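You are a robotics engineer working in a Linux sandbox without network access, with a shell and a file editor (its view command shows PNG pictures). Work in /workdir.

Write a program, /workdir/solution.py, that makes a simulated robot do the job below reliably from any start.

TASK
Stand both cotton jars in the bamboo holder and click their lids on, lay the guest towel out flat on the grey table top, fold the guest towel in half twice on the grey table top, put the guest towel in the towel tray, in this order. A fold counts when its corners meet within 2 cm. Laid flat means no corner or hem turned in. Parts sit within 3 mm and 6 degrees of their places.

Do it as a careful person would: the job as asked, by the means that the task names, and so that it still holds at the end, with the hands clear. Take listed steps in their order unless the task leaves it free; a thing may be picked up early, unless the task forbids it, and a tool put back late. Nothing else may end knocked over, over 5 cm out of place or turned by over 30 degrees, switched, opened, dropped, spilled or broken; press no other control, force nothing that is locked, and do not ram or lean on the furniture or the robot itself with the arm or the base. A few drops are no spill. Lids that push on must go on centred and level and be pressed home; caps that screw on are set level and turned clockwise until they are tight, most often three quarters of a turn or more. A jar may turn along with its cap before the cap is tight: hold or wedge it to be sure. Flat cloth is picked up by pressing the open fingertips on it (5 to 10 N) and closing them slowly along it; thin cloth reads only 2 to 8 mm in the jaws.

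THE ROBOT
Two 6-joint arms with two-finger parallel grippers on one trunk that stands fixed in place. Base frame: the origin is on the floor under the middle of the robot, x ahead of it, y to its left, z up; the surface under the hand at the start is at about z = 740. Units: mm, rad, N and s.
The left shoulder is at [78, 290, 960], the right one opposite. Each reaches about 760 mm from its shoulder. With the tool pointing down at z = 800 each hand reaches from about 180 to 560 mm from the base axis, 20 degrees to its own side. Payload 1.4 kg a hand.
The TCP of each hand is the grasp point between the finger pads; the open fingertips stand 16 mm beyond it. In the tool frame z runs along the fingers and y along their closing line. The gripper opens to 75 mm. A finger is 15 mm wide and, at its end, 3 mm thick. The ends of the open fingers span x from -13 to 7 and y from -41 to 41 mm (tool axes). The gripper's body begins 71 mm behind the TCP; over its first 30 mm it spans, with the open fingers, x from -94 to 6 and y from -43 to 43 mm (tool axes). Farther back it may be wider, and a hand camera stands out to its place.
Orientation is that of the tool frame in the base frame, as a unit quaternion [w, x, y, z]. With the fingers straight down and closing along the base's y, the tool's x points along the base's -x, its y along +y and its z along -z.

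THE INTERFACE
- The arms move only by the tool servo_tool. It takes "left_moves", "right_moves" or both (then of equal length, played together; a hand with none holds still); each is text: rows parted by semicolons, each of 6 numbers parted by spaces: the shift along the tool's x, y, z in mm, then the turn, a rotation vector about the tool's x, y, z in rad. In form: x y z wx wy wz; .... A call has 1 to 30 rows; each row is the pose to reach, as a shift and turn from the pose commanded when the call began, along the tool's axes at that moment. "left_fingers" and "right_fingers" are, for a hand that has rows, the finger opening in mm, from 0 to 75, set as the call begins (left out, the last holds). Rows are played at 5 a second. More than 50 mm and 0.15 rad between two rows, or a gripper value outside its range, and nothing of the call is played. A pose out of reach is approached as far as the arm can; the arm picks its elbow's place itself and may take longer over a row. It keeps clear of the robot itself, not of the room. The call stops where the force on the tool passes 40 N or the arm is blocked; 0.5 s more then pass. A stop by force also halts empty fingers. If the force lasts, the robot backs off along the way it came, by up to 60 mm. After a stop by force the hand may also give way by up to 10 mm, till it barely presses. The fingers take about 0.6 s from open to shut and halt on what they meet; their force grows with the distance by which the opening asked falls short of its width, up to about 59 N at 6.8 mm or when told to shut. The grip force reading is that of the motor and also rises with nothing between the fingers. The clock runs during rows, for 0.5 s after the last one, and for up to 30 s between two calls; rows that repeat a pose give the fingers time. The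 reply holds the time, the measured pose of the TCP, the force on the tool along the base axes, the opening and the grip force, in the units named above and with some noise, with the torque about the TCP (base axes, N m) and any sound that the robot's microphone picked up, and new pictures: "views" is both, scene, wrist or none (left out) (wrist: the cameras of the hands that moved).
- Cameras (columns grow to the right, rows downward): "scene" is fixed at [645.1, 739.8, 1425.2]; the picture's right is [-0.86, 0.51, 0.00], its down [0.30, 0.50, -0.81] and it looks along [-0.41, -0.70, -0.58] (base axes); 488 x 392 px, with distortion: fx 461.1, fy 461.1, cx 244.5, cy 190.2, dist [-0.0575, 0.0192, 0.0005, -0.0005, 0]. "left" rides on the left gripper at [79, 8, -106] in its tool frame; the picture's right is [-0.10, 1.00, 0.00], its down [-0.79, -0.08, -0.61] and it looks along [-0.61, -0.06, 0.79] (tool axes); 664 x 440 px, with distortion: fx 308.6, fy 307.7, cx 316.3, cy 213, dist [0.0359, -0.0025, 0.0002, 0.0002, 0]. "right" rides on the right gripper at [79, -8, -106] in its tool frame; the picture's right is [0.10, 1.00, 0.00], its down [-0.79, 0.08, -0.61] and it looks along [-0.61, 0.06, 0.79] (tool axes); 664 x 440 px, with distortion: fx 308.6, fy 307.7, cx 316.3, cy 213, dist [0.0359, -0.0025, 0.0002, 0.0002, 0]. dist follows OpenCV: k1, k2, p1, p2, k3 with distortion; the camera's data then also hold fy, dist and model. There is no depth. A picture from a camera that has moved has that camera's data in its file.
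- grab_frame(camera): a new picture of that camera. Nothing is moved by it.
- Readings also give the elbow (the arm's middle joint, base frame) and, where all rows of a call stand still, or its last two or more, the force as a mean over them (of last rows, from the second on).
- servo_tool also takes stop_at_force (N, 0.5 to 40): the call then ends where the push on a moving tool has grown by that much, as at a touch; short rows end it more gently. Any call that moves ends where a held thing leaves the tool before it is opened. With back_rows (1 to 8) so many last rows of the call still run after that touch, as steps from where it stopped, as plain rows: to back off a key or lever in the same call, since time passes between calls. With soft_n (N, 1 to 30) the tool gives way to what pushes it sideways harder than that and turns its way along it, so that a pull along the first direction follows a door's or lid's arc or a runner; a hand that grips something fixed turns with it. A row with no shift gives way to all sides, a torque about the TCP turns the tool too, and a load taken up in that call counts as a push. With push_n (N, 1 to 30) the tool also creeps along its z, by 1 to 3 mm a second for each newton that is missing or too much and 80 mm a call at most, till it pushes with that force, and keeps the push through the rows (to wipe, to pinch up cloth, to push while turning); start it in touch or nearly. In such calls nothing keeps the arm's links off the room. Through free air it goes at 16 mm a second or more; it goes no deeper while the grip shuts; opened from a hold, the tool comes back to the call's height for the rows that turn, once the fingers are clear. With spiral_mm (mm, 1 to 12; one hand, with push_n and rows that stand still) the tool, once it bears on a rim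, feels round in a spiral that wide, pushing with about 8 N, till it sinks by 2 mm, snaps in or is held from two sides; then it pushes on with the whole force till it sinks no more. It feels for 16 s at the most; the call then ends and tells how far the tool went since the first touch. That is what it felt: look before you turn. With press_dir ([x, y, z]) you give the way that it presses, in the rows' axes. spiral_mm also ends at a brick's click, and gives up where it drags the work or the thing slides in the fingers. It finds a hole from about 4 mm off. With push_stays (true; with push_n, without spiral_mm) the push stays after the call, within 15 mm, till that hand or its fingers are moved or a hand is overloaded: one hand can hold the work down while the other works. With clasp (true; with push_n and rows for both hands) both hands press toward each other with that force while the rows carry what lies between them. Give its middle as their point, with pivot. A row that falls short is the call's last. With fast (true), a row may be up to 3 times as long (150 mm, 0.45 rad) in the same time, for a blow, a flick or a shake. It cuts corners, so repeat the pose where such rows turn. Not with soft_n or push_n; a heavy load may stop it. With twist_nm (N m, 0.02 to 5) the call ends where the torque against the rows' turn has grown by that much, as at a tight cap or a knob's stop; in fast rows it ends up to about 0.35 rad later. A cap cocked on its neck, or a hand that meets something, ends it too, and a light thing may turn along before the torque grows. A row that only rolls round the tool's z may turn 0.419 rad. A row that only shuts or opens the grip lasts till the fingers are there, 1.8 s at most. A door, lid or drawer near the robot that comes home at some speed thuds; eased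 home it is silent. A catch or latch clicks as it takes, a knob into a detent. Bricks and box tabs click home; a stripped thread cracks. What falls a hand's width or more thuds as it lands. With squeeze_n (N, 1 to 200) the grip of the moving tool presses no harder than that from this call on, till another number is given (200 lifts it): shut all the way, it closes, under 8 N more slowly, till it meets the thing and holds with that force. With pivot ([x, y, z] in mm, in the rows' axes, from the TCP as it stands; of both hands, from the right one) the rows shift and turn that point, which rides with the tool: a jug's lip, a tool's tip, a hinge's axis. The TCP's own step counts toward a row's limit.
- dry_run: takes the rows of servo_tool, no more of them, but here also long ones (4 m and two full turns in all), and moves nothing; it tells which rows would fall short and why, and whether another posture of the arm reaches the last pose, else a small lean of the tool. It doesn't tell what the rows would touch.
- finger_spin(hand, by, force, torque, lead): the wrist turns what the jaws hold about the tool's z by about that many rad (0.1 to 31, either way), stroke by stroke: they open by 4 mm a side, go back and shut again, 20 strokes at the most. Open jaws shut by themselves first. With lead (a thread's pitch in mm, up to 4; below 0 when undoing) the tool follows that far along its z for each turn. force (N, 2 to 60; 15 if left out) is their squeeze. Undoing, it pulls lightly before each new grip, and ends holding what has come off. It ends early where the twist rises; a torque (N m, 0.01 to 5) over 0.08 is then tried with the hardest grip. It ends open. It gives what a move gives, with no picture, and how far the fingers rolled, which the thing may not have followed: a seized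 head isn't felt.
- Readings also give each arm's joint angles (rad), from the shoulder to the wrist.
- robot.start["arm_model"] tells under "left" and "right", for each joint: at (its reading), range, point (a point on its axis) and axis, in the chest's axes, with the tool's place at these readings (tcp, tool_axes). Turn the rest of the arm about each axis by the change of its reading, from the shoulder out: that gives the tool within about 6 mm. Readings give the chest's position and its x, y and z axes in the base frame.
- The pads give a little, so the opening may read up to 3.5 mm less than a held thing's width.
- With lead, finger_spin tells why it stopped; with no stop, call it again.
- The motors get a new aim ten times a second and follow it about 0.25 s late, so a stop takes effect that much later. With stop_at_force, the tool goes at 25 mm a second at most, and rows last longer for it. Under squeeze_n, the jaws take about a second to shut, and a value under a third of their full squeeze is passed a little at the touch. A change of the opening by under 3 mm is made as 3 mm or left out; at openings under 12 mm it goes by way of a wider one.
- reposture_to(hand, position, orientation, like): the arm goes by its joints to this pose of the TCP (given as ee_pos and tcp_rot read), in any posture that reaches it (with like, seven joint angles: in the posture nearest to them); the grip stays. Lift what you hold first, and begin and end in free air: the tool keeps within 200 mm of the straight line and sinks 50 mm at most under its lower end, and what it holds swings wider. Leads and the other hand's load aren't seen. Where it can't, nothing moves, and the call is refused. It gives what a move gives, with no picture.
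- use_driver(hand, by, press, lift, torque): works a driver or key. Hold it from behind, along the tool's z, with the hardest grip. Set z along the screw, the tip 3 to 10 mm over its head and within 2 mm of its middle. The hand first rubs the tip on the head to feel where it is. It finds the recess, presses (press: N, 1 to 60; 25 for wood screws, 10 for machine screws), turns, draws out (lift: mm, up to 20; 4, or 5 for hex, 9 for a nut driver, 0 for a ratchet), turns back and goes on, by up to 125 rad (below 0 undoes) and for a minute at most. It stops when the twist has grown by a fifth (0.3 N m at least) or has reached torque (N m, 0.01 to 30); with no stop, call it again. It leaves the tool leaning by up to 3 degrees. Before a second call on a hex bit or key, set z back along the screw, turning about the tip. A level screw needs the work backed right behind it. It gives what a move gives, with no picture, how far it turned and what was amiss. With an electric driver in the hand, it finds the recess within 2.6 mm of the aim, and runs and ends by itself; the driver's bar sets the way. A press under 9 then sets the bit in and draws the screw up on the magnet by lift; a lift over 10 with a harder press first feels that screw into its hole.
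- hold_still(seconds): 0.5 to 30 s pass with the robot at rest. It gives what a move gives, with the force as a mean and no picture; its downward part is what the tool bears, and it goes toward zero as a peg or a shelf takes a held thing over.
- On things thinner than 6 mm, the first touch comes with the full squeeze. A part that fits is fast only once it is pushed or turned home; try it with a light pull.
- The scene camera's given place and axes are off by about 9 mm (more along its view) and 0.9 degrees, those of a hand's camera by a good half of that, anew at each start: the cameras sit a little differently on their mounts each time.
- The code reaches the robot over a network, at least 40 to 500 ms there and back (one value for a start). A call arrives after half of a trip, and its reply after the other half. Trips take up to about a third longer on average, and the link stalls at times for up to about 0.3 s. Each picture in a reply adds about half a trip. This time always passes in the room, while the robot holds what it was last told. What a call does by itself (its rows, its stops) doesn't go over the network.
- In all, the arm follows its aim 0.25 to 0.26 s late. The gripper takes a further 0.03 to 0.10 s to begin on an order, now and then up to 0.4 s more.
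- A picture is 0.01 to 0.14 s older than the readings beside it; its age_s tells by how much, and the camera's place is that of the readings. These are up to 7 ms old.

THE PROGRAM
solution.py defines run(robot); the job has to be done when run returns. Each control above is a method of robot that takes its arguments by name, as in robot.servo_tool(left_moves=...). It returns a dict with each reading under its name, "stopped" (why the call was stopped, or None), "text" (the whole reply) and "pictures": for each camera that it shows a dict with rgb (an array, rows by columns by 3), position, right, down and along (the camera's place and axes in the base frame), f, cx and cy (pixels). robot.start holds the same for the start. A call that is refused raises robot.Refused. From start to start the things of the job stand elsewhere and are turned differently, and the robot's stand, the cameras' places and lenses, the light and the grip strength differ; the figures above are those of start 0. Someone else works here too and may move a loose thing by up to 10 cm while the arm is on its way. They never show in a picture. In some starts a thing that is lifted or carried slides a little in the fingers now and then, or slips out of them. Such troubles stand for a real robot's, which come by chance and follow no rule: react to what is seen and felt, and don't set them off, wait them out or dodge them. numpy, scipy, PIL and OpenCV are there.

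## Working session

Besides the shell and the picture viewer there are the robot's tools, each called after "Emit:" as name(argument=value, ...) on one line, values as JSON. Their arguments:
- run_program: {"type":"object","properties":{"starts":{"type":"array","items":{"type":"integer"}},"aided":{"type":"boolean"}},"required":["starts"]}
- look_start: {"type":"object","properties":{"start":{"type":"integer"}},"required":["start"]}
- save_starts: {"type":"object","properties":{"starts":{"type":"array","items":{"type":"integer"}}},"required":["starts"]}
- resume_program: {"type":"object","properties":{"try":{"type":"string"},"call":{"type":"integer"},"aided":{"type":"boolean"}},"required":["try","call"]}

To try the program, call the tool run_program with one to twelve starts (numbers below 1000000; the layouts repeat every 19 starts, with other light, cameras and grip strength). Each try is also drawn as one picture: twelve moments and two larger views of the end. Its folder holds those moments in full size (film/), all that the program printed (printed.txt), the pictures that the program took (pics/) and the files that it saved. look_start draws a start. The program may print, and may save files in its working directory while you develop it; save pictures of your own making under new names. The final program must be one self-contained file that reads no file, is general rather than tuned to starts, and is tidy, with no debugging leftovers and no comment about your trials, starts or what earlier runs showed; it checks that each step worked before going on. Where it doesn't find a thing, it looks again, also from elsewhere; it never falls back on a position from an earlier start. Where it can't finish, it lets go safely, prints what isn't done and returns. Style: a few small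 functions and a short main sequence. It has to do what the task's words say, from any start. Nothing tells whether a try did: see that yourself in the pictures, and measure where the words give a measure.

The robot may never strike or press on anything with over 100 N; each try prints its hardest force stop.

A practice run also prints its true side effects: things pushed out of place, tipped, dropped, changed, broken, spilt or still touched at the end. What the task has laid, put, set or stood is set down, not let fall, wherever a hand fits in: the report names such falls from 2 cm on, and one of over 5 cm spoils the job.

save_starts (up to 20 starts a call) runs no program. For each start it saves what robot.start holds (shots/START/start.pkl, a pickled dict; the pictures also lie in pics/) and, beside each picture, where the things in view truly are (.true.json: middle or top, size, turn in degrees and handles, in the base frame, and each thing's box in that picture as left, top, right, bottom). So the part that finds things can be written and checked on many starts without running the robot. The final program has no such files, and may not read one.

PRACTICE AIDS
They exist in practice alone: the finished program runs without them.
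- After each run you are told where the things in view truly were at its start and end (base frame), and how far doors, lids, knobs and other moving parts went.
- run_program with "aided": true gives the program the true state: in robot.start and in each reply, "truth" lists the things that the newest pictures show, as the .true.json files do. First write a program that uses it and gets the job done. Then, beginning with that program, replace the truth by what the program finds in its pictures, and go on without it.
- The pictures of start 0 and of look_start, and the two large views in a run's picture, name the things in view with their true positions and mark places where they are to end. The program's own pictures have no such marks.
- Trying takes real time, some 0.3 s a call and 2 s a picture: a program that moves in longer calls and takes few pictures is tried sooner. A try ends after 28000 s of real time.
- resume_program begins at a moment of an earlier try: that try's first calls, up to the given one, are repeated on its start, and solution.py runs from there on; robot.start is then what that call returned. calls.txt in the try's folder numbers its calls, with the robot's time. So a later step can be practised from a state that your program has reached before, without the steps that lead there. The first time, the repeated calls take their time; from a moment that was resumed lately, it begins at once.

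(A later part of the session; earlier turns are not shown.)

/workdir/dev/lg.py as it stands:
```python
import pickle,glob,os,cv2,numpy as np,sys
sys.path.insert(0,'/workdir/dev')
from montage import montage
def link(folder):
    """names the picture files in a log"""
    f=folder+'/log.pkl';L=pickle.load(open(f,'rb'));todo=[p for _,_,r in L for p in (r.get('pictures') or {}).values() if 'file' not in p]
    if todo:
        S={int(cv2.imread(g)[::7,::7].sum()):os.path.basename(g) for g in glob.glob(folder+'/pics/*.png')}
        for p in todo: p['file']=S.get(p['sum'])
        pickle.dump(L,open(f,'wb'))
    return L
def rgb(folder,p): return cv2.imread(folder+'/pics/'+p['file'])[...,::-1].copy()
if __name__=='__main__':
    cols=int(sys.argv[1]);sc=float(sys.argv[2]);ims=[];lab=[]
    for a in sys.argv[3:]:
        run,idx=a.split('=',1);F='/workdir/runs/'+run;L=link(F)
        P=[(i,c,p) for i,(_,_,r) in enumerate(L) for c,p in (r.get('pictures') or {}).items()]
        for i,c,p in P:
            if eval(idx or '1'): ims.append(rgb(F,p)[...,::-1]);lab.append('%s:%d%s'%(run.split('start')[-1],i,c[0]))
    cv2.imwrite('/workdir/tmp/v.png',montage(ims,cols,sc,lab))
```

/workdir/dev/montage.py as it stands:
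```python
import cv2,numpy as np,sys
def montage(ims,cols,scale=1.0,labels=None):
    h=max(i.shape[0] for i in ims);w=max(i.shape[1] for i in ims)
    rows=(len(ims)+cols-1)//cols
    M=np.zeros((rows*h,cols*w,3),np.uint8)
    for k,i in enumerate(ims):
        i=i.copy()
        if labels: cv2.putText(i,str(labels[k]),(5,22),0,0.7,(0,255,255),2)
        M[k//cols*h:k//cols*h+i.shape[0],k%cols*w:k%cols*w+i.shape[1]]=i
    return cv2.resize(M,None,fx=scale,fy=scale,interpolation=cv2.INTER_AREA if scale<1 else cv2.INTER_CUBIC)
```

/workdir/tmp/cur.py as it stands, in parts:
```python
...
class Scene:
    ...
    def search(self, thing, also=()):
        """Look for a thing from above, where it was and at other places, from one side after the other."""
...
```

```bash
cd /workdir; grep -h "leans" runs/102_start1{18,20,22,27,29,30,31}/dbg.txt | cut -c1-70; echo; tail -12 runs/102_start117/dbg.txt | cut -c1-200; echo; awk '/FOLD1/{p=1} /ROUND/{p=0} p' runs/102_start115/dbg.txt | grep -v "APART\|box\|seen\|CORNER" | cut -c1-170 | head -48
```

```text
[488] leans [37, 28, 28, 28, 28, 28, 28, 28, 28, 19, 25, 25] REL [[3,7
[458] leans [46, 58, 46, 40, 28, 28, 28, 28, 28, 28, 37, 37] REL [[0,0
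[269] leans [36, 28, 29, 30, 30, 30, 29, 29, 28, 27, 36, 35] REL [[2,6
[254] leans [37, 28, 28, 28, 28, 28, 28, 28, 28, 28, 37, 37] REL [[0,0
[316] leans [37, 28, 28, 28, 28, 28, 28, 28, 28, 28, 25, 25] REL [[-8,
[288] leans [37, 34, 28, 28, 28, 28, 28, 28, 28, 28, 37, 37] REL [[0,0
[425] leans [37, 40, 28, 28, 28, 28, 28, 28, 28, 28, 37, 37] REL [[-11
[466] leans [43, 45, 39, 32, 28, 28, 28, 28, 28, 28, 37, 37] REL [[-3,

[87] support green jar 1.7 [ 477.3 -150.8  748. ]
[89] down True [-0.1 -4.1  5. ] [-2.3 -0.3  2.8]
[90] held lid [-0.7  0.   0.1] [ 2.6 -2.9  7.4] 0.72
[91] spiral [-3.3  1.5  2.7] [-4.9 -4.5  7.9] {'the right tool went since the first touch': [-3.0, 2.3, -0.3]}
[92] down False [-1.5 -0.5 -0. ] [-5.  -2.4 12.3]
[95] holder 0.7
[95] confirm [ 0.4 -0.1  0. ]
[95] slide tray [-77.9 -54.4   0. ] right 0.0
[104] slid [4.2 1.7 0.6] 
[104] station -5.6 [ 460. -220.] 10.0
[110] slide tray [72.9 51.5 -0.7] right 0.0
[118] slid [-2.2 -3.6  0.3] 

[189] FOLD1
[200] aim right [ 3.5 -1.5] corner [ 536.9 -422.9]
[206] lifted right tilt 11 rest -0 op 3.5 [[619,-95,743],[609,-86,752],[601,-492,753],[596,-500,759]] 0.51 r[486,-410,766]
[207] stage 2.7 [[614,-161,743],[603,-157,753],[609,-472,957],[567,-556,768]] 0.4 r[488,-388,967]
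[208] again right [ 497.5 -136.7] [-0.   2.9]
[209] stage 2.7 [[614,-161,743],[603,-157,753],[611,-350,871],[528,-511,743]] 0.41 r[471,-277,881]
[210] again right [ 494.6 -137.1] [-0.   0.4]
[211] stage 2.7 [[614,-161,743],[603,-157,753],[612,-294,815],[526,-495,743]] 0.39 r[463,-220,827]
[212] again right [ 494.3 -137.1] [-0.   0.7]
[213] over 2.7 [[613,-149,743],[603,-145,753],[612,-209,755],[539,-432,768]] 0.34 r[451,-141,764] lean 6
[215] FOLD2
[217] station 7.7 [ 460. -220.] 10.0
[223] lifted right tilt 0 rest -2 op 4.7 [[610,-167,747],[605,-155,768],[603,-193,781],[546,-424,772]] 0.31 r[456,-109,775]
[225] trailed 3.5 [[545,-283,796],[562,-502,774],[677,-198,745],[579,-120,743]] 0.48 r[459,-437,781]
[234] lifted left tilt 12 rest 4 op 6.2 [[549,-284,793],[562,-502,774],[655,-191,744],[544,-143,743]] 0.43 l[401,-100,766]
[239] taut 426.7 [5.9, 3.9] [[376,-268,1092],[386,-520,1055],[358,-179,949],[371,-80,1023]] 0.25 l[212,-49,1054] r[282,-470,1051]
[242] released [[659,-244,800],[730,-444,762],[611,-178,743],[726,-47,743]] 0.33
[366] FOLD1
[377] aim right [4.2 0.8] corner [ 526.1 -402.3]
[383] lifted right tilt 9 rest 0 op 3.9 [[571,-59,752],[577,-72,745],[589,-473,762],[595,-466,767]] 0.5 r[474,-393,766]
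[384] stage 3.5 [[578,-153,753],[585,-163,745],[595,-447,972],[601,-440,973]] 0.36 r[473,-371,968]
[385] again right [ 466. -118.] [-19.   -5.9]
[386] stage 3.5 [[579,-153,753],[585,-163,745],[597,-320,882],[603,-313,882]] 0.29 r[456,-240,881]
[387] again right [467.9 -98.2] [-13.5   0.7]
[388] stage 3.5 [[578,-153,753],[585,-162,745],[594,-244,828],[598,-237,827]] 0.29 r[440,-171,826]
[389] again right [464.4 -85.2] [ 0.9 -0.3]
[390] over 3.5 [[582,-127,749],[586,-138,743],[591,-165,775],[594,-154,769]] 0.27 r[424,-93,766] lean 1
[392] FOLD2
[397] station 7.7 [ 460. -220.] 10.0
[402] lifted right tilt 0 rest 0 op 6.2 [[569,-111,748],[572,-119,743],[594,-167,806],[597,-162,776]] 0.26 r[451,-99,775]
[404] trailed 6.2 [[625,-156,743],[609,-224,743],[542,-516,812],[549,-514,781]] 0.43 r[458,-438,780]
[413] lifted left tilt 12 rest 3 op 8.6 [[587,-151,743],[599,-226,743],[542,-516,811],[550,-514,781]] 0.38 l[406,-106,765]
[418] released [[613,-157,743],[603,-230,743],[542,-516,811],[550,-514,780]] 0.42
[423] lifted left tilt 12 rest 7 op 3.1 [[615,-163,743],[604,-231,743],[542,-516,811],[550,-514,780]] 0.41 l[408,-106,767]
[427] taut 380.3 [3.1, 6.2] [[391,-124,1017],[338,-169,889],[357,-495,1087],[370,-501,1058]] 0.24 l[217,-71,1055] r[278,-446,1050]
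[430] released [[611,-131,755],[557,-176,751],[697,-527,743],[714,-510,756]] 0.37
[483] FOLD1
[494] aim right [1.9 0.3] corner [ 539.1 -429.5]
[500] lifted right tilt 11 rest 0 op 3.1 [[609,-87,748],[620,-101,746],[601,-503,759],[607,-495,766]] 0.51 r[491,-414,767]
[501] stage 2.3 [[607,-158,749],[614,-162,746],[660,-556,782],[611,-471,967]] 0.41 r[490,-395,968]
[502] again right [ 501.8 -142.9] [0.  0.6]
[503] stage 2.3 [[608,-159,749],[615,-162,746],[678,-472,743],[615,-347,875]] 0.42 r[476,-280,879]
[504] again right [ 501.2 -143. ] [-0.  -0.3]
[505] stage 2.3 [[607,-157,749],[614,-162,746],[683,-466,743],[620,-297,822]] 0.41 r[471,-225,827]
[506] again right [ 501.5 -143. ] [-0.   1.1]
[507] over 2.3 [[604,-145,749],[612,-148,746],[687,-402,743],[615,-208,763]] 0.37 r[458,-147,765] lean 6
[509] FOLD2
[511] station 7.7 [ 460. -220.] 10.0
```

```bash
cd /workdir; cat > dev/f2.py <<'EOF'
import sys,glob,re,json,numpy as np
def rel(l): return np.array(json.loads(re.search(r'REL (\[\[.*?\]\])',l).group(1)),float)
for d in sorted(sum([glob.glob('/workdir/runs/%s*'%r) for r in sys.argv[1:]],[])):
    st=None;name=d.split('start')[-1]
    for l in open(d+'/dbg.txt'):
        t=l.split('] ',1)[-1]
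        if t.startswith('FOLD1'): st='F1'
        if t.startswith('FOLD2'): st='F2'
        if t.startswith(('ROUND','station')): st=None
        if t.startswith('CORNER') and st=='F2': ax=np.array(json.loads('[['+t.split('[[')[1]))
        if st=='mid':
            if t.startswith('aim'): out+=' aim '+re.search(r'\[.*?\]',t).group(0)
            if t.startswith('lifted'): out+=' '+' '.join(t.split()[1:8])
            if t.startswith('JAM'): out+=' JAM'
            if t.startswith('over'): out+=' end %s lean %s'%(t.split()[1],t.split()[-1])
            if t.startswith('again'): out+=' '+re.findall(r'\[.*?\]|False',t)[-1].replace('  ',' ')
        if st=='F1' and t.startswith('box'):
            P=rel(l);B=np.array(json.loads(re.search(r'box (\[\[.*?\]\])',t).group(1)));left=(B[0]-B[1])/np.linalg.norm(B[0]-B[1]);away=np.array([left[1],-left[0]])
            pr=sorted([(0,1),(2,3)],key=lambda p:-P[p[0],:2]@left);v=[];order=[]
            for p in pr:
                lo,hi=sorted(p,key=lambda k:P[k,2]);e=(P[hi]-P[lo])[:2];v+=[e@left,e@away];order+=[lo,hi]
            order=[order[k] for k in (0,1,3,2)]
            out='%s:%s %s'%(name,l.split()[0],np.round(v).astype(int));st='mid'
        if st=='F2' and t.startswith('box'):
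            Q=rel(l)[order];Q=-(Q-Q[0])[1:,:2]@ax.T
            print(out,'->',str(Q.round().astype(int).tolist()).replace(' ','').replace('],[',' ')[2:-2]);st=None
EOF
python3 dev/f2.py 102
```

```text
115:[191] [ 10 -10  16   6] aim [ 3.5 -1.5] right tilt 11 rest -0 op 3.5 [-0.  2.9] [-0.  0.4] [-0.  0.7] end 2.7 lean 6 -> 6,-10 -59,-12 -269,-125
115:[368] [14 -4 13  6] aim [4.2 0.8] right tilt 9 rest 0 op 3.9 [-19.  -5.9] [-13.5  0.7] [ 0.9 -0.3] end 3.5 lean 1 -> 10,0 -9,7 -15,1
115:[485] [15 -8 11  3] aim [1.9 0.3] right tilt 11 rest 0 op 3.1 [0. 0.6] [-0. -0.3] [-0.  1.1] end 2.3 lean 6 -> 7,-7 -55,-13 -265,4
116:[156] [10 -4 11  4] aim [ 4.4 15.7] JAM right tilt 9 rest 3 op 4.2 [-26.1 -2.1] [-0.3 1.8] [-1.6 0.7] end 3.9 lean 5 -> 9,-4 -12,-5 4,-13
116:[379] [10  0 16  1] aim [ 4.5 -2. ] right tilt 9 rest 3 op 2.5 [-31.  -7.4] [-0.4 0.9] [-0.7 0.4] end 2.5 lean 11 -> 10,-1 -125,-82 3,6
118:[316] [ 12 -13   8   8] aim [3.8 5.1] JAM right tilt 9 rest 3 op 4.4 [-32.3 -4.9] [-0.  1.9] [0.4 0.5] end 4.4 lean 1 -> 12,-12 10,-1 -5,-8
118:[429] [11 -1  6  4] aim [ 3.2 -1.1] right tilt 9 rest 3 op 4.1 [-48.7 -3.1] [0.9 0.9] [-0.9 0.9] end 3.9 lean 5 -> 9,-2 7,3 -3,-2
120:[407] [ 8 -6 12  3] aim [-0.6  8. ] JAM right tilt 20 rest 1 op 3.4 [-35.  2.] [-1.7 -0.3] False end 3.4 lean 36 -> 7,-7 9,-6 -1,-11
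122:[217] [ 4 -2  7  3] aim [-1.1  4.6] right tilt 15 rest -0 op 4.1 [-0. -1.4] [-36.2 -2.1] [-0.5 0.2] end 4.1 lean 12 -> 5,-2 6,4 -5,-3
122:[548] [ 6 -3 13  2] aim [ 3.9 -0.1] right tilt 11 rest 0 op 3.8 [-0. -5.2] [ 0. -0.9] [-0.  0.7] end 2.6 lean 6 -> 5,-1 -61,-5 -276,11
123:[528] [ 8 13 17  6] aim [ 3. -0.] right tilt 11 rest 1 op 4.2 [-41.9 -10. ] [-2. 2.] [ 0.1 -1.3] end 3.1 lean 30 -> 9,12 10,16 -7,11
125:[163] [10 -5 12  2] aim [1.2 4. ] right tilt 20 rest 2 op 2.9 False [-19.8 -0. ] [-1.4 1.9] end 2.9 lean 29 -> 10,-7 12,-3 -4,-7
125:[336] [12 -8 17  4] aim [1.1 7.6] right tilt 20 rest 2 op 3.8 [-19.8 -6. ] [-2.5 0. ] [0.1 4. ] end 3.6 lean 29 -> 11,-9 9,-2 -7,-9
125:[515] [ 9 -5 11  1] aim [2.7 3.1] right tilt 15 rest 1 op 3.8 [-27.7  0. ] False [-0.3 4.8] end 3.1 lean 30 -> 9,-6 14,-7 -2,-12
127:[201] [ 9 -3 15  3] aim [1.7 6. ] right tilt 11 rest 1 op 3.6 [-23.6 -2.1] [-1.5 1.5] [0.5 1.3] end 3.3 lean 6 -> 8,-4 7,-4 -2,-8
129:[257] [11 -8 13  5] aim [1.2 9.9] right tilt 15 rest 1 op 3.6 [-16.9 -6.1] [-1.4 0.7] [0.5 0.6] end 3.6 lean 17 -> 10,-6 6,-2 -6,-7
129:[483] [12 -8 16  9] aim [ 1.1 12. ] right tilt 15 rest 1 op 3.8 [-12.1 -3.7] False [-0.9 2.1] end 3.8 lean 17 -> 11,-7 7,2 -6,-11
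130:[236] [10 -2 12  3] aim [0.9 4.5] right tilt 15 rest 3 op 3.4 [-29.5 -1.9] [-1.4 1.5] [0.6 1.4] end 3.2 lean 24 -> 9,-4 7,-3 -4,-9
130:[369] [  9 -10  14   4] aim [1.4 8. ] JAM right tilt 15 rest 2 op 3.9 [-21.9 -6.2] [-0.7 -0.4] [ 0.6 -0.3] end 3.9 lean 23 -> 7,-11 9,0 -2,-2
131:[160] [ 13 -12  16   9] aim [ 0.6 10.7] right tilt 15 rest 1 op 3.0 [-10.8 -10.2] [0.3 1.5] [-1.5 1.8] end 3.0 lean 23 -> 13,-10 15,0 -6,-10
131:[413] [13 -2 16  5] aim [3.6 6.1] JAM right tilt 15 rest 1 op 3.6 [-26.2 -6.1] [-0.3 0.4] [0.4 0.4] end 3.3 lean 29 -> 12,-2 14,6 -2,-1
```

```bash
cd /workdir; cat dev/trayv.py; python3 dev/lg.py 4 0.62 "102_start116=i in (165,166,167,168,176,178,180,186,187,188,398,400,402,404,408,410)"; python3 - <<'EOF'
import cv2;print(cv2.imread('/workdir/tmp/v.png').shape)
EOF
```

```text
"""top views after given tags"""
import sys,glob,re,cv2,os,numpy as np
sys.path.insert(0,'/workdir/dev');from montage import montage
ims=[];lab=[]
for d in sorted(sum([glob.glob('/workdir/runs/%s*'%r) for r in sys.argv[2:]],[])):
    on=False
    for l in open(d+'/dbg.txt'):
        t=l.split('] ',1)[-1]
        if t.startswith(sys.argv[1]): on=True
        if on and t.startswith('seen'):
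            k=int(l[1:].split(']')[0]);im=cv2.imread(d+'/top_%03d.png'%k);h=len(im)//2;r=int(os.environ.get('R',95))
            ims.append(cv2.resize(im[h-r:h+r,h-r:h+r],None,fx=1.4,fy=1.4));lab.append('%s:%d'%(d.split('start')[-1],k));on=False
cv2.imwrite('/workdir/tmp/v.png',montage(ims[:24],6,1,lab))
(818, 1647, 3)
```

View /workdir/tmp/v.png

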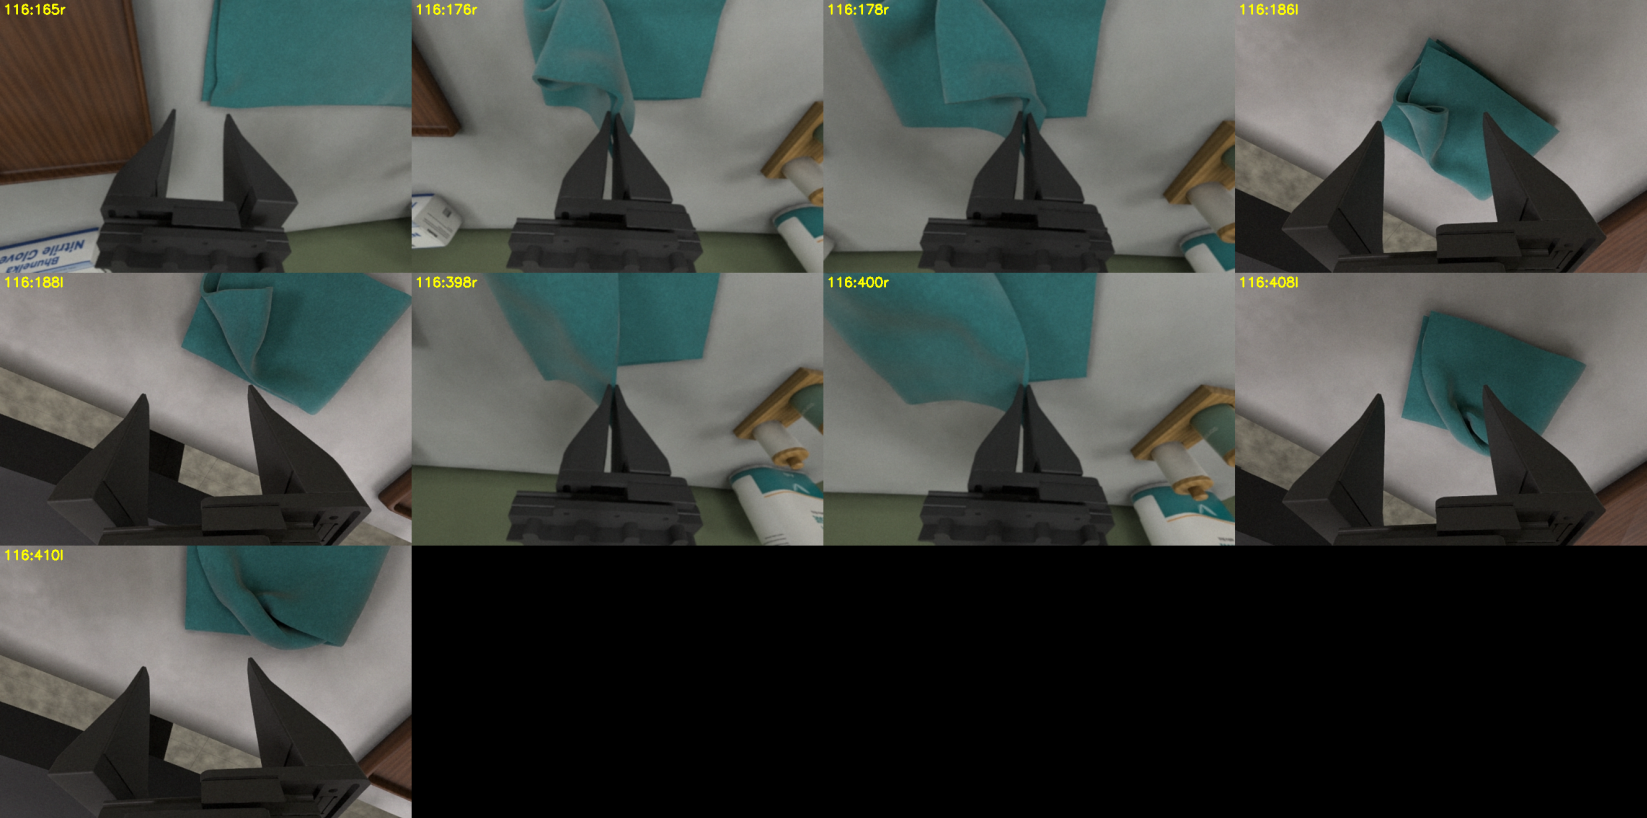

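```bash
cd /workdir; grep -n "^BITES" -A1 src_0430/p6_towel.py; grep -n "^SECOND\|^INNER" src_0430/p6_towel.py; ls runs | sed 's/_.*//' | uniq -c | awk '$1>3' | tail -5; python3 dev/f2.py 099 | sed 's/\] \[[^]]*\] \[[^]]*\] end/] end/' | cut -c1-150
```

```text
156:BITES = {1: (20, 3.3, [38, 0], 0.1, 13, 3), 2: (35, 6.1, [52, 39, 26, 0], 0.3, 7, 11),
157-         4: (45, 13, [66, 52, 39, 27, 0], 0.66, 8, 14)}
594:SECOND = Fold(70, 230, 140, [[(192, 190), (132, 140)], [(77, 85)], [(46, 50), (26, 24)]])
     12 083
     12 090
     12 099
     12 101
     12 102
100:[241] [15 -8 16  8] aim [ 0.8 15.9] right tilt 15 rest 2 op 3.7 [-17.6 -8.3] end 3.7 lean 30 -> 12,-8 11,5 -2,0
100:[399] [10 -7 13  0] aim [ 0.7 10. ] right tilt 11 rest 1 op 3.7 [-29.3 -3.9] [-3.4 1.5] False end 3.4 lean 36 -> 8,-9 12,-5 -3,-2
102:[184] [ 12 -11  17   5] aim [3.2 0.1] right tilt 11 rest 2 op 4.2 [-30.9 -5. ] end 3.7 lean 12 -> 9,-11 10,2 -3,-4
102:[336] [ 4  0 11 -8] aim [ 6.9 13.7] right tilt 9 rest 2 op 2.6 [-22.4 -4.4] end 2.6 lean 6 -> 4,-1 -142,-124 -4,9
102:[488] [13 -5 16  5] aim [0.5 8. ] right tilt 15 rest 3 op 3.4 [-22.2 -9.9] end 3.4 lean 17 -> 11,-4 10,-4 -10,-9
103:[234] [ 2 -3 12  5] aim [2.7 5.1] right tilt 11 rest 1 op 3.9 [-0. -1.8] end 3.6 lean 6 -> 2,-1 -6,7 -15,2
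103:[386] [ 7 -1  9  3] aim [2.8 3.9] right tilt 11 rest 1 op 4.1 [-0. -4.8] end 3.9 lean 6 -> 7,-1 -1,9 -11,4
103:[546] [ 3 -2 32  7] aim [12.9  1. ] JAM right tilt 11 rest 2 op 2.7 [-30.4 -1.4] end 2.5 lean 6 -> 4,-3 -174,12 -9,1
107:[170] [ 7 -6 11  4] aim [1.2 8. ] right tilt 11 rest 3 op 3.7 [-47.8  7.6] end 2.5 lean 35 -> -7,-3 -6,-1 -217,16
107:[298] [ 9 -6 12  3] aim [2.2 8.5] right tilt 11 rest 2 op 4.3 [-29.2 -11.8] [-2.2 1.9] False end 4.0 lean 36 -> 8,-6 9,3 -12,-2
107:[446] [ 8 -4 12  2] aim [0.5 7.9] right tilt 15 rest 2 op 3.7 [-27.7  1.8] end 2.5 lean 30 -> 8,-4 12,-5 -8,-7
110:[306] [ 8 -7 11  0] aim [-0.6  8. ] right tilt 15 rest 2 op 3.8 [-13.8 -0.1] end 3.8 lean 17 -> 7,-8 4,-3 -8,-4
110:[435] [ 5 -3  9  4] aim [-1.1  6. ] JAM right tilt 15 rest 2 op 3.6 [-16.4  1.5] end 3.6 lean 18 -> 4,-3 6,-6 -10,-6
111:[310] [ 5 -6 12  0] aim [-0.5  6.5] right tilt 15 rest 2 op 3.7 [-19.9 -0.6] end 3.4 lean 23 -> 6,-5 8,-7 -8,-12
113:[188] [-10 -25  18  11] aim [0.6 6.6] right tilt 20 rest 1 op 3.7 [-37.5 -18.8] end 3.4 lean 54 -> -7,30 -11,45 -28,36
114:[165] [10 -4 10  3] aim [ 2.2 11.8] right tilt 11 rest 1 op 3.4 [-26.  -2.1] end 3.1 lean 11 -> 9,-7 10,-5 -3,-6
114:[329] [ 9 -3 13  3] aim [ 2.6 10.3] JAM right tilt 11 rest 1 op 3.4 [-21.1 -2.2] end 3.1 lean 6 -> 9,-6 4,-9 -6,-8
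96:[480] [18 -5 29 28] aim [45.2  2.9] JAM right tilt 9 rest 1 op 3.3 [-27.7  5.6] end 3.3 lean 0 -> 18,-6 -11,-21 19,0
98:[217] [ 4 -2 10  3] aim [2.9 2.3] right tilt 15 rest -0 op 3.9 [-28.5 -8. ] end 3.4 lean 12 -> 4,-2 4,3 -14,-2
99:[220] [10 -8 10  2] aim [4.1 0. ] right tilt 9 rest 2 op 4.1 [-39.1 -2.1] end 4.1 lean 1 -> 10,-8 9,0 1,-4
99:[381] [ 8 -5 10  1] aim [ 5.1 -1.8] right tilt 9 rest 2 op 4.4 [-38.6 -0.1] end 3.9 lean 0 -> 7,-6 3,4 -6,2
```

```bash
cd /workdir; python3 dev/f2.py 090 2>&1 | sed 's/\] \[[^]]*\] \[[^]]*\] end/] end/' | cut -c1-150 | tail -24; for r in 094 095 096 097 098; do for d in runs/${r}_*; do echo $d; grep -h "variant\|^\[[0-9]*\] \(lifted op\|over\|open\|off\)" $d/dbg.txt | cut -c1-150 | head -5; done; done
```

```text
77:[239] [11 -7  8  7] aim [3.5 5.1] right tilt 7 rest -0 op 4.5 [-10.1 -6.8] end 4.5 lean 1 -> 10,-8 16,-7 -20,-20
77:[401] [ 5 -4 18  2] aim [2.1 0.9] right tilt 7 rest 1 op 4.5 [-27.8 -0.1] end 4.5 lean 0 -> 4,-4 1,4 -15,-1
79:[189] [ 4 -3 14  6] aim [3.9 2.1] right tilt 7 rest -1 op 4.8 [-11.2 10.1] end 4.8 lean 0 -> 3,-2 5,1 0,2
79:[352] [ 1  3 18  2] aim [3.2 1.2] right tilt 7 rest -1 op 4.8 [-12.1  8.7] end 4.8 lean 0 -> 3,2 0,-5 -6,-16
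80:[151] [10 -4 11  7] aim [-0.6  2. ] right tilt 7 rest 2 op 4.5 [-9.5 -4.2] end 4.5 lean 0 -> 9,-4 8,-3 -26,-24
80:[297] [ 3  2 17  2] aim [ 0.3 -0.7] right tilt 7 rest 2 op 4.8 [-10.6  8.3] end 4.5 lean 0 -> 3,2 2,-2 -10,-13
81:[218] [ 9 -7 20  4] aim [ 1.7 12. ] right tilt 14 rest 1 op 5.0 [13.1 8.8] end 4.7 lean 17 -> 9,-7 6,-8 -8,-6
81:[353] [12 -6 18  6] aim [-1.5  8.6] right tilt 14 rest 2 op 5.8 [-7.  2.3] end 5.4 lean 24 -> 10,-8 15,-3 11,-8
82:[146] [ 2 -1 14  5] aim [-0.4 16. ] right tilt 14 rest 2 op 5.3 [3.1 2.4] end 5.0 lean 24 -> 2,-1 1,1 -22,6
82:[348] [ 9  0 18  6] aim [ 7.7 10.9] left tilt 25 rest 2 op 4.5 False [-14.9 -1.7] [ 0.4 -1.2] end 4.5 lean 24 -> 9,0 3,12 -8,3
84:[189] [ 6 -2 13  2] aim [4.  0.2] right tilt 7 rest -0 op 5.4 [-14.8 -8.6] end 5.0 lean 0 -> 7,-1 7,7 -8,-4
84:[401] [ 7 -2 13  1] aim [3.9 2.7] right tilt 7 rest -0 op 5.6 [-8.5 -9.5] end 5.0 lean 1 -> 7,-1 -20,-2 -27,-17
86:[175] [ 3 -1 18 -5] aim [-5.   4.1] right tilt 14 rest 3 op 4.0 [-1.5 5.6] False [-3.9 0.3] end 3.6 lean 12 -> 4,-2 -12,1 -22,-7
86:[360] [ 7 -5 13 -5] aim [-5.8 10.3] right tilt 14 rest 1 op 4.4 [-8.3 4.9] end 4.4 lean 12 -> 5,-6 5,-8 -12,-11
88:[176] [ 5 -6 19  1] aim [ 0.4 10. ] right tilt 14 rest 2 op 5.9 [6.2 3.8] end 5.5 lean 17 -> 5,-6 6,-5 1,-5
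91:[345] [ 8 -1 17  5] aim [-0.3 13.6] right tilt 14 rest 2 op 4.7 [-10.1  7.6] [-1.6 -1.6] False end 4.7 lean 12 -> 9,-2 7,-1 -12,-8
92:[323] [12 -6 16  9] aim [-0.2  4.3] right tilt 9 rest 2 op 5.5 [-17.5 -6.7] end 5.1 lean 11 -> 12,-7 11,-2 10,-13
95:[156] [ 5 -3 16 -1] aim [ 6.2 -1.6] JAM right tilt 7 rest 3 op 5.3 [-15.1  8.6] end 4.6 lean 0 -> 5,-3 1,-7 -17,3
97:[200] [ 3  2 18  3] aim [ 0.9 12. ] right tilt 7 rest 1 op 4.4 [-7. -0.7] end 4.4 lean 0 -> 3,0 3,2 -5,3
97:[379] [ 7 -7 20  2] aim [ 1.6 13.3] right tilt 7 rest 1 op 4.6 [-18.3  1.4] end 4.4 lean 5 -> 6,-6 5,-10 -18,-8
runs/094_start80
[0] variant {'bite': (29, 8, [47, 35, 24, 15, 0], 0.66, 8, 11)}
[9] lifted op 4.2 tips [-379.  -37.   28.] [[0,0,4],[10,-4,10],[-386,-2,38],[-388,-11,25]] max 398
[17] over   op 4.2 tips [-28. -36.  27.] [[0,0,3],[8,-5,11],[-28,1,37],[-39,-10,35]] max 47
[18] open   op 28.2 tips [-28. -36.  27.] [[0,0,3],[9,-6,8],[-15,2,38],[-31,-9,40]] max 40
[19] off    op 28.2 tips [  2. -36.  95.] [[0,0,3],[9,-6,8],[7,-5,15],[-13,-11,32]] max 23
runs/095_start80
[0] variant {'bite': (35, 8, [52, 39, 26, 16, 0], 0.66, 8, 11)}
[9] lifted op 4.2 tips [-373.  -38.   27.] [[0,0,4],[9,-3,10],[-381,-5,38],[-383,-14,24]] max 392
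[17] over   op 4.2 tips [-26. -35.  27.] [[0,0,3],[8,-4,10],[-28,1,39],[-32,-9,32]] max 40
[18] open   op 28.2 tips [-25. -35.  25.] [[0,0,3],[8,-5,9],[-12,2,35],[-24,-6,35]] max 32
[19] off    op 28.2 tips [  3. -34.  95.] [[0,0,3],[8,-5,8],[6,-3,15],[-14,-7,29]] max 22
runs/096_start80
[0] variant {'inset': 55, 'bite': 25}
[8] lifted op 4.5 tips [-385.  -55.   26.] [[0,0,4],[9,-4,10],[-388,-2,31],[-403,-14,15]] max 412
[15] over   op 4.5 tips [-20. -58.  24.] [[0,0,3],[8,-4,13],[-13,-5,36],[-24,-14,35]] max 34
[16] open   op 28.5 tips [-20. -57.  24.] [[0,0,4],[9,-4,9],[-5,-6,42],[-15,-12,39]] max 25
[17] off    op 28.5 tips [  9. -55.  93.] [[0,0,3],[9,-4,8],[10,-4,16],[-6,-10,26]] max 17
runs/097_start80
[0] variant {'inset': 45, 'bite': 22, 'spine': (35, 13, [56, 43, 31, 22, 0], 0.66, 8, 14)}
[8] lifted op 4.2 tips [-389.  -46.   27.] [[0,0,4],[10,-4,10],[-386,-5,41],[-397,-12,24]] max 407
[15] over   op 4.2 tips [-16. -44.  26.] [[0,0,3],[9,-6,10],[-12,1,35],[-20,-8,34]] max 29
[16] open   op 28.2 tips [-15. -44.  23.] [[0,0,3],[9,-5,9],[-1,1,31],[-8,-7,33]] max 17
[17] off    op 28.2 tips [ 13. -43.  94.] [[0,0,3],[8,-6,8],[6,2,14],[-3,-7,27]] max 13
runs/098_start80
[0] variant {'inset': 70, 'bite': 25, 'rise': [(128, 60, 0.66), (70, 135, 0.3)]}
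[8] lifted op 4.2 tips [-385.  -71.   26.] [[0,0,4],[9,-4,10],[-393,-4,25],[-409,-16,9]] max 419
[15] over   op 4.5 tips [-13. -74.  25.] [[0,0,3],[9,-3,8],[0,-6,25],[-14,-16,33]] max 26
[16] open   op 28.5 tips [-13. -73.  23.] [[0,0,3],[10,-4,8],[3,-3,22],[-10,-14,27]] max 22
[17] off    op 28.5 tips [ 16. -72.  92.] [[0,0,3],[10,-4,8],[5,-2,15],[-9,-12,26]] max 21
```

```bash
cd /workdir; for r in 096 097 098; do for d in runs/${r}_*; do echo $d; grep -h "^\[[0-9]*\] \(off\|bitten\|way[0-4] \|end\)" $d/dbg.txt | cut -c1-130; done; done; grep -h "JAM" runs/102_*/dbg.txt | cut -d' ' -f2- | sort | uniq -c; grep -n "def from_above" -A14 src/p3_vision.py; grep -n "def coloured" -A12 src/p3_vision.py; ls tmp/t7*.py; grep -l corners.pkl tmp/*.py
```

```text
runs/096_start80
[17] off    op 28.5 tips [  9. -55.  93.] [[0,0,3],[9,-4,8],[10,-4,16],[-6,-10,26]] max 17
[29] bitten op 18.3 tips [-160.  -78.   29.] [[0,0,3],[9,-4,8],[9,-5,16],[-8,-11,27]] max 18
[30] way0   op 18.3 tips [-143.  -70.   59.] [[0,0,3],[9,-4,8],[9,-5,16],[-9,-11,27]] max 18
[31] way1   op 18.3 tips [-105.  -70.  110.] [[0,0,3],[9,-5,8],[9,-6,16],[-8,-10,27]] max 17
[33] way3   op 18.3 tips [-116.  -70.  113.] [[0,0,3],[9,-5,8],[9,-6,16],[-7,-9,25]] max 16
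[34] way4   op 18.6 tips [-119.  -70.  113.] [[0,0,3],[9,-4,8],[8,-5,16],[-7,-9,26]] max 17
[48] end    op 75.0 tips [-161. -178.  218.] [[0,0,9],[7,-3,14],[6,-4,21],[-8,-5,32]] max 15
runs/097_start80
[17] off    op 28.2 tips [ 13. -43.  94.] [[0,0,3],[8,-6,8],[6,2,14],[-3,-7,27]] max 13
[29] bitten op 8.1 tips [-171.  -72.   29.] [[0,0,3],[8,-4,8],[6,3,14],[-2,-6,27]] max 12
[30] way0   op 8.1 tips [-141.  -70.   59.] [[0,0,3],[9,-4,8],[6,3,14],[-2,-6,27]] max 12
[31] way1   op 8.1 tips [-100.  -70.  111.] [[0,0,3],[9,-4,8],[6,3,14],[-2,-6,27]] max 12
[33] way3   op 8.1 tips [-122.  -70.  114.] [[0,0,3],[9,-4,8],[6,3,14],[-3,-5,27]] max 12
[34] way4   op 7.8 tips [-122.  -70.  115.] [[0,0,3],[9,-5,8],[6,3,14],[-3,-6,27]] max 13
[48] end    op 75.0 tips [-168. -173.  218.] [[0,0,9],[9,-4,14],[10,0,20],[-1,-3,33]] max 12
runs/098_start80
[17] off    op 28.5 tips [ 16. -72.  92.] [[0,0,3],[10,-4,8],[5,-2,15],[-9,-12,26]] max 21
[29] bitten op 11.7 tips [-162.  -75.   29.] [[0,0,3],[10,-5,8],[5,-3,14],[-11,-11,27]] max 22
[30] way0   op 11.7 tips [-145.  -70.   59.] [[0,0,3],[9,-5,8],[5,-4,14],[-11,-11,27]] max 22
[31] way1   op 11.1 tips [-87. -70. 137.] [[0,0,3],[8,-4,8],[5,-4,14],[-10,-8,21]] max 19
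[33] way3   op 10.8 tips [-91. -70. 135.] [[0,0,3],[9,-4,8],[6,-4,14],[-13,-2,22]] max 22
[34] way4   op 9.9 tips [-92. -70. 136.] [[0,0,3],[8,-5,8],[5,-4,14],[-14,-1,22]] max 23
[46] end    op 75.0 tips [-162. -170.  218.] [[0,0,9],[4,-2,14],[6,-5,20],[-18,0,32]] max 25
      1 JAM 2 stopped in row 1 (right hand): the force on the tool passed its limit 
      5 JAM 2 stopped in row 2 (right hand): the held thing left the tool; the comma
      3 JAM 3 stopped in row 2 (right hand): the held thing left the tool; the comma
      1 JAM 4 stopped in row 2 (right hand): the force on the tool passed its limit 
80:    def from_above(self, image, grid, z):
81-        """An image of this view laid on a level plane, and how well each cell is seen (0: not at all)."""
82-        camera = self.camera.astype(np.float32)
83-        rays = np.dstack([grid.places, np.full(grid.places.shape[:2], z, np.float32)]) - camera[:3, 3]
84-        points = rays @ camera[:3, :3]
85-        where = self.pixels(points).astype(np.float32)
86-        distance = length(rays)
87-        seen = cv2.remap(self.clear.astype(np.uint8), where, None, cv2.INTER_NEAREST) > 0
88-        seen &= (points[..., 2] > 30) & (-rays[..., 2] > 0.4 * distance)
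89-        sharpness = -rays[..., 2] * 400 / distance**2
90-        return cv2.remap(image.astype(np.float32), where, None, cv2.INTER_LINEAR), seen * sharpness
91-
92-
93-class Grid:
94-    """Square cells on the table; rows run along y and columns along x."""
38:    def coloured(self, name):
39-        light = self.layers["light"] + 0.05
40-        brown, green = self.layers["brown"] / light, self.layers["green"] / light
41-        if name == "bamboo":
42-            return (brown > 0.33) & (-green < 1.04 * brown) & (-green > 0.6 * brown)
43-        if name == "walnut":
44-            return (brown > 0.33) & (-green > 1.04 * brown)
45-        if name == "sage":
46-            return (green > 0.17) & (green < 0.58) & (brown > -0.36 * green) & (brown < 0)
47-        if name == "teal":
48-            return (green > 0.5) & (brown < -0.38 * green) & (brown > -0.9 * green)
49-        return (light > 0.6) & (abs(brown) < 0.07) & (abs(green) < 0.08)
50-
tmp/t7.py
tmp/t70.py
tmp/t71.py
tmp/t72.py
tmp/t73.py
tmp/t74.py
tmp/t75.py
tmp/t76.py
tmp/t7b.py
tmp/t7c.py
tmp/cur.py
```

```bash
cd /workdir; cat > tmp/t82.py <<'EOF'
import sys,glob,re,json,numpy as np
def tr(l): return np.array(json.loads(re.search(r'(\[\[.*?\]\]) [01]\.',l).group(1)),float)
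for d in sorted(sum([glob.glob('/workdir/runs/%s*'%r) for r in sys.argv[1:]],[])):
    st=None;name=d.split('start')[-1]
    for l in open(d+'/dbg.txt'):
        t=l.split('] ',1)[-1]
        if t.startswith('FOLD1'): st='mid';S=[]
        if t.startswith(('ROUND','station')): st=None
        if st=='mid' and t.startswith(('stage','over')): S.append((tr(t),np.array(json.loads(re.search(r' [lr](\[.*?\])',t).group(1)),float)))
        if st=='mid' and t.startswith('FOLD2'): st='F2'
        if st=='F2' and t.startswith('seen'): E=tr(t)
        if st=='F2' and t.startswith('CORNER'):
            ax=np.array(json.loads('[['+t.split('[[')[1]));st=None
            a=S[0][0][:,2].argsort()[0];order=[a,a^1,[3,2,1,0][a^1],[3,2,1,0][a]]
            u=lambda p:-ax[0]@p[:2]
            o=u(S[2][0][a]);Q=E[order]
            if abs(u(Q[3])-u(Q[0]))>50 or abs(u(Q[2])-u(Q[0]))>50: continue
            T=S[3][0][order]
            print('%4s'%name,'L1 at stages',[int(u(s[0][a])-o) for s in S],'end',int(u(Q[0])-o),' tips',int(u(S[3][1])-u(S[0][1])),'z',int(S[3][1][2]-740),'| over L3,L4',int(u(T[2])-u(T[0])),int(u(T[3])-u(T[0])),'z',(T[2:,2]-740).astype(int),'| end',[int(u(q)-u(Q[0])) for q in Q[1:]],'z',int(Q[3,2]-740))
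EOF
python3 tmp/t82.py 099 102; grep -h "swung" runs/102_start1{18,20,22,27,29,30,31}/dbg.txt | cut -d' ' -f3 | tr '\n' ' '
```

```text
 100 L1 at stages [0, 0, 0, 21] end 17  tips 280 z 23 | over L3,L4 -9 -16 z [42 27] | end [12, 11, -2] z 19
 100 L1 at stages [0, 0, 0, 30] end 32  tips 280 z 28 | over L3,L4 -17 -34 z [36 34] | end [8, 12, -2] z 21
 102 L1 at stages [0, 0, 0, 15] end 15  tips 283 z 25 | over L3,L4 0 -11 z [34 33] | end [9, 9, -2] z 24
 102 L1 at stages [0, 0, 0, 14] end 12  tips 271 z 22 | over L3,L4 -8 -20 z [38 26] | end [11, 10, -9] z 28
 103 L1 at stages [0, 0, 0, 17] end 15  tips 277 z 26 | over L3,L4 -9 -22 z [24 30] | end [2, -5, -14] z 25
 103 L1 at stages [0, 0, 0, 17] end 18  tips 274 z 26 | over L3,L4 -17 -25 z [32 36] | end [6, -1, -11] z 28
 107 L1 at stages [0, 0, 0, 24] end 25  tips 278 z 27 | over L3,L4 -26 -30 z [41 29] | end [8, 8, -11] z 27
 107 L1 at stages [0, 0, 0, 12] end 9  tips 272 z 23 | over L3,L4 6 -18 z [27 36] | end [7, 11, -8] z 29
 110 L1 at stages [0, 0, 0, 10] end 14  tips 266 z 24 | over L3,L4 -3 -19 z [26 34] | end [7, 4, -7] z 33
 110 L1 at stages [0, 0, 0, 11] end 15  tips 264 z 25 | over L3,L4 1 -15 z [25 29] | end [4, 6, -9] z 23
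 111 L1 at stages [0, 0, 0, 21] end 18  tips 263 z 23 | over L3,L4 -6 -33 z [30 26] | end [5, 7, -8] z 32
 113 L1 at stages [0, 0, 0, 42] end 42  tips 274 z 26 | over L3,L4 -48 -51 z [52 40] | end [-7, -10, -28] z 25
 114 L1 at stages [0, 0, 0, 14] end 14  tips 290 z 25 | over L3,L4 8 -23 z [19 37] | end [8, 9, -3] z 29
 114 L1 at stages [0, 0, 0, 23] end 23  tips 282 z 26 | over L3,L4 0 -29 z [26 37] | end [8, 4, -5] z 28
  96 L1 at stages [3, 0, 0, 2] end 0  tips 275 z 24 | over L3,L4 -8 10 z [15 37] | end [17, -10, 19] z 10
  98 L1 at stages [0, 0, 0, 14] end 15  tips 273 z 24 | over L3,L4 -7 -16 z [36 29] | end [3, 4, -14] z 27
  99 L1 at stages [0, 0, 0, 14] end 14  tips 279 z 24 | over L3,L4 -5 -13 z [36 31] | end [10, 9, 0] z 24
  99 L1 at stages [0, 0, 0, 17] end 17  tips 279 z 26 | over L3,L4 -11 -19 z [30 34] | end [7, 3, -6] z 22
 115 L1 at stages [0, 0, 0, 22] end 22  tips 279 z 26 | over L3,L4 -17 -27 z [29 35] | end [10, -7, -15] z 22
 116 L1 at stages [0, 0, 0, 15] end 14  tips 285 z 26 | over L3,L4 -10 -3 z [16 35] | end [9, -12, 4] z 24
 118 L1 at stages [0, 0, 0, 24] end 26  tips 280 z 26 | over L3,L4 -11 -22 z [38 34] | end [11, 10, -5] z 26
 118 L1 at stages [0, 0, 0, 15] end 16  tips 287 z 24 | over L3,L4 -6 -23 z [32 30] | end [9, 6, -2] z 25
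 120 L1 at stages [1, 0, 0, 26] end 26  tips 286 z 27 | over L3,L4 2 -26 z [27 38] | end [7, 9, -1] z 28
 122 L1 at stages [0, 0, 0, 21] end 21  tips 273 z 25 | over L3,L4 -15 -20 z [37 34] | end [4, 6, -5] z 22
 123 L1 at stages [0, 0, 0, 24] end 19  tips 287 z 25 | over L3,L4 -11 -20 z [40 32] | end [8, 10, -7] z 22
 125 L1 at stages [0, 0, 0, 25] end 26  tips 277 z 25 | over L3,L4 3 -25 z [30 34] | end [8, 11, -4] z 29
 125 L1 at stages [0, 0, 0, 20] end 20  tips 280 z 25 | over L3,L4 -8 -19 z [41 37] | end [11, 9, -6] z 31
 125 L1 at stages [0, 0, 0, 30] end 30  tips 274 z 27 | over L3,L4 -9 -27 z [31 38] | end [9, 14, -2] z 26
 127 L1 at stages [0, 0, 0, 15] end 16  tips 280 z 25 | over L3,L4 7 -16 z [16 35] | end [8, 7, -1] z 31
 129 L1 at stages [0, 0, 0, 12] end 13  tips 281 z 22 | over L3,L4 -2 -11 z [28 28] | end [9, 6, -6] z 23
 129 L1 at stages [0, 0, 0, 16] end 11  tips 272 z 21 | over L3,L4 -10 -21 z [31 30] | end [10, 6, -5] z 38
 130 L1 at stages [0, 0, 0, 18] end 16  tips 286 z 26 | over L3,L4 6 -25 z [21 38] | end [8, 6, -3] z 31
 130 L1 at stages [0, 0, 0, 15] end 14  tips 279 z 23 | over L3,L4 -3 -15 z [37 34] | end [7, 9, -1] z 23
 131 L1 at stages [0, 0, 0, 18] end 17  tips 268 z 24 | over L3,L4 -9 -17 z [47 26] | end [12, 15, -5] z 21
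 131 L1 at stages [0, 0, 0, 17] end 16  tips 280 z 23 | over L3,L4 -7 -17 z [44 39] | end [12, 13, -1] z 26
8.3 8.1 7.5 8.6 7.1 8.4 7.6 7.8 
```

```bash
cd /workdir; head -30 tmp/t72.py; sed -n 1,80p src/p3_vision.py
```

```text
import sys;sys.path.insert(0,'/workdir/dev')
from closeset import *
S=[s for s in samples('090') if s['state']==sys.argv[1]];print(len(S));ims=[];lab=[]
for s in S[int(sys.argv[2]):int(sys.argv[3])]:
    v=s['views'][0];T=s['true']
    P=np.array([np.r_[s['place']+[55,55]@s['axes'],760]])
    px=pixels(v,P);c=px.mean(0);k=1.6;half=110;M=np.array([[k,0,k*(half-c[0])],[0,k,k*(half-c[1])]],float)
    im=cv2.warpAffine(v['rgb'][...,::-1].copy(),M,(int(2*half*k),)*2,flags=cv2.INTER_CUBIC)
    for p,col in zip(pixels(v,T),[(0,0,255),(0,165,255),(0,255,255),(255,0,255)]): cv2.circle(im,tuple((M@np.r_[p,1]).round().astype(int).tolist()),2,col,-1)
    ims.append(im);lab.append('%s:%d'%(s['run'][-2:],s['call']))
cv2.imwrite('/workdir/tmp/v.png',lg.montage(ims,5,1,lab))


# ---------------------------------------------------------------- pictures

# A finger's outline as the hand camera sees it, with the jaws wide open (tool frame).
FINGER = np.array([[6.3, 60, -48.8], [6, 45.1, -12.1], [5.8, 40.2, 16], [4.6, 37.9, 16],
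                   [-5.1, 37.6, 15.2], [-17.5, 37.6, 1.4], [-45, 39.3, -30]])


class View:
    """A hand camera's picture, with the reading of its arm."""

    def __init__(self, arm, picture, beside):
        self.arm, self.picture, self.beside = arm, picture, beside
        self.joints, self.opening = arm.joints, arm.opening

    @property
    def camera(self):
        return self.arm.truly(self.joints) @ self.arm.mount

    def pixels(self, points):
        """Where points given in the camera's frame show in the picture."""
        lens = self.picture
        x, y = np.moveaxis(points[..., :2] / np.maximum(points[..., 2:], 1.0), -1, 0)
        r2 = np.minimum(x * x + y * y, 3.0)
        gain = 1 + float(lens["dist"][0]) * r2 + float(lens["dist"][1]) * r2 * r2
        return np.stack([lens["f"] * x * gain + lens["cx"], lens["fy"] * y * gain + lens["cy"]], -1)

    @cached_property
    def layers(self):
        """Brightness and colour differences, with the table as white."""
        rgb = cv2.GaussianBlur(self.picture["rgb"].astype(np.float32), (0, 0), 0.7) / self.arm.white
        red, green, blue = cv2.split(rgb)
        light = (red + green + blue) / 3
        return {"light": light, "dark": -light, "either": light, "brown": red - blue, "green": 2 * (green - red),
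                "tint": cv2.GaussianBlur(2 * (green - red) / (light + 0.05), (0, 0), 1.0)}

    def coloured(self, name):
        light = self.layers["light"] + 0.05
        brown, green = self.layers["brown"] / light, self.layers["green"] / light
        if name == "bamboo":
            return (brown > 0.33) & (-green < 1.04 * brown) & (-green > 0.6 * brown)
        if name == "walnut":
            return (brown > 0.33) & (-green > 1.04 * brown)
        if name == "sage":
            return (green > 0.17) & (green < 0.58) & (brown > -0.36 * green) & (brown < 0)
        if name == "teal":
            return (green > 0.5) & (brown < -0.38 * green) & (brown > -0.9 * green)
        return (light > 0.6) & (abs(brown) < 0.07) & (abs(green) < 0.08)

    @cached_property
    def clear(self):
        """The pixels that neither this hand nor the other arm covers."""
        covered = np.zeros(self.picture["rgb"].shape[:2], np.uint8)
        to_camera = inverse(self.arm.mount)
        finger = np.vstack([FINGER, [[-45, 39, -70], [6, 62, -75]]]) - [0, (75 - self.opening) / 2, 0]
        for side in (1, -1):
            cv2.fillPoly(covered, [self.pixels(carry(to_camera, finger * [1, side, 1])).astype(np.int32)], 1)
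        covered[int(self.pixels(carry(to_camera, [6, 0, -60]))[1]) - 15:] = 1
        for point in carry(inverse(self.camera), self.beside):
            if point[2] > 60 and length(point[:2]) < 1.7 * point[2]:
                radius = 60 * self.picture["f"] * length(point) / point[2] ** 2
                cv2.circle(covered, self.pixels(point).astype(int).tolist(), int(radius), 1, -1)
        clear = cv2.dilate(covered, np.ones((11, 11), np.uint8)) == 0
        clear[:2] = clear[:, :2] = clear[:, -2:] = False
        return clear

    def without(self, bodies):
        """This view with the pixels left out that some bodies cover, each given by points on it."""
        covered = np.zeros(self.clear.shape, np.uint8)
        for points in bodies:
            near = carry(inverse(self.camera), points)
            near = near[near[:, 2] > np.maximum(20, 0.6 * length(near[:, :2]))]
            if len(near):
                cv2.fillConvexPoly(covered, cv2.convexHull(self.pixels(near).astype(np.int32)), 1)
        view = copy.copy(self)
        view.layers, view.clear = self.layers, self.clear & (covered == 0)
        return view

    def from_above(self, image, grid, z):
```

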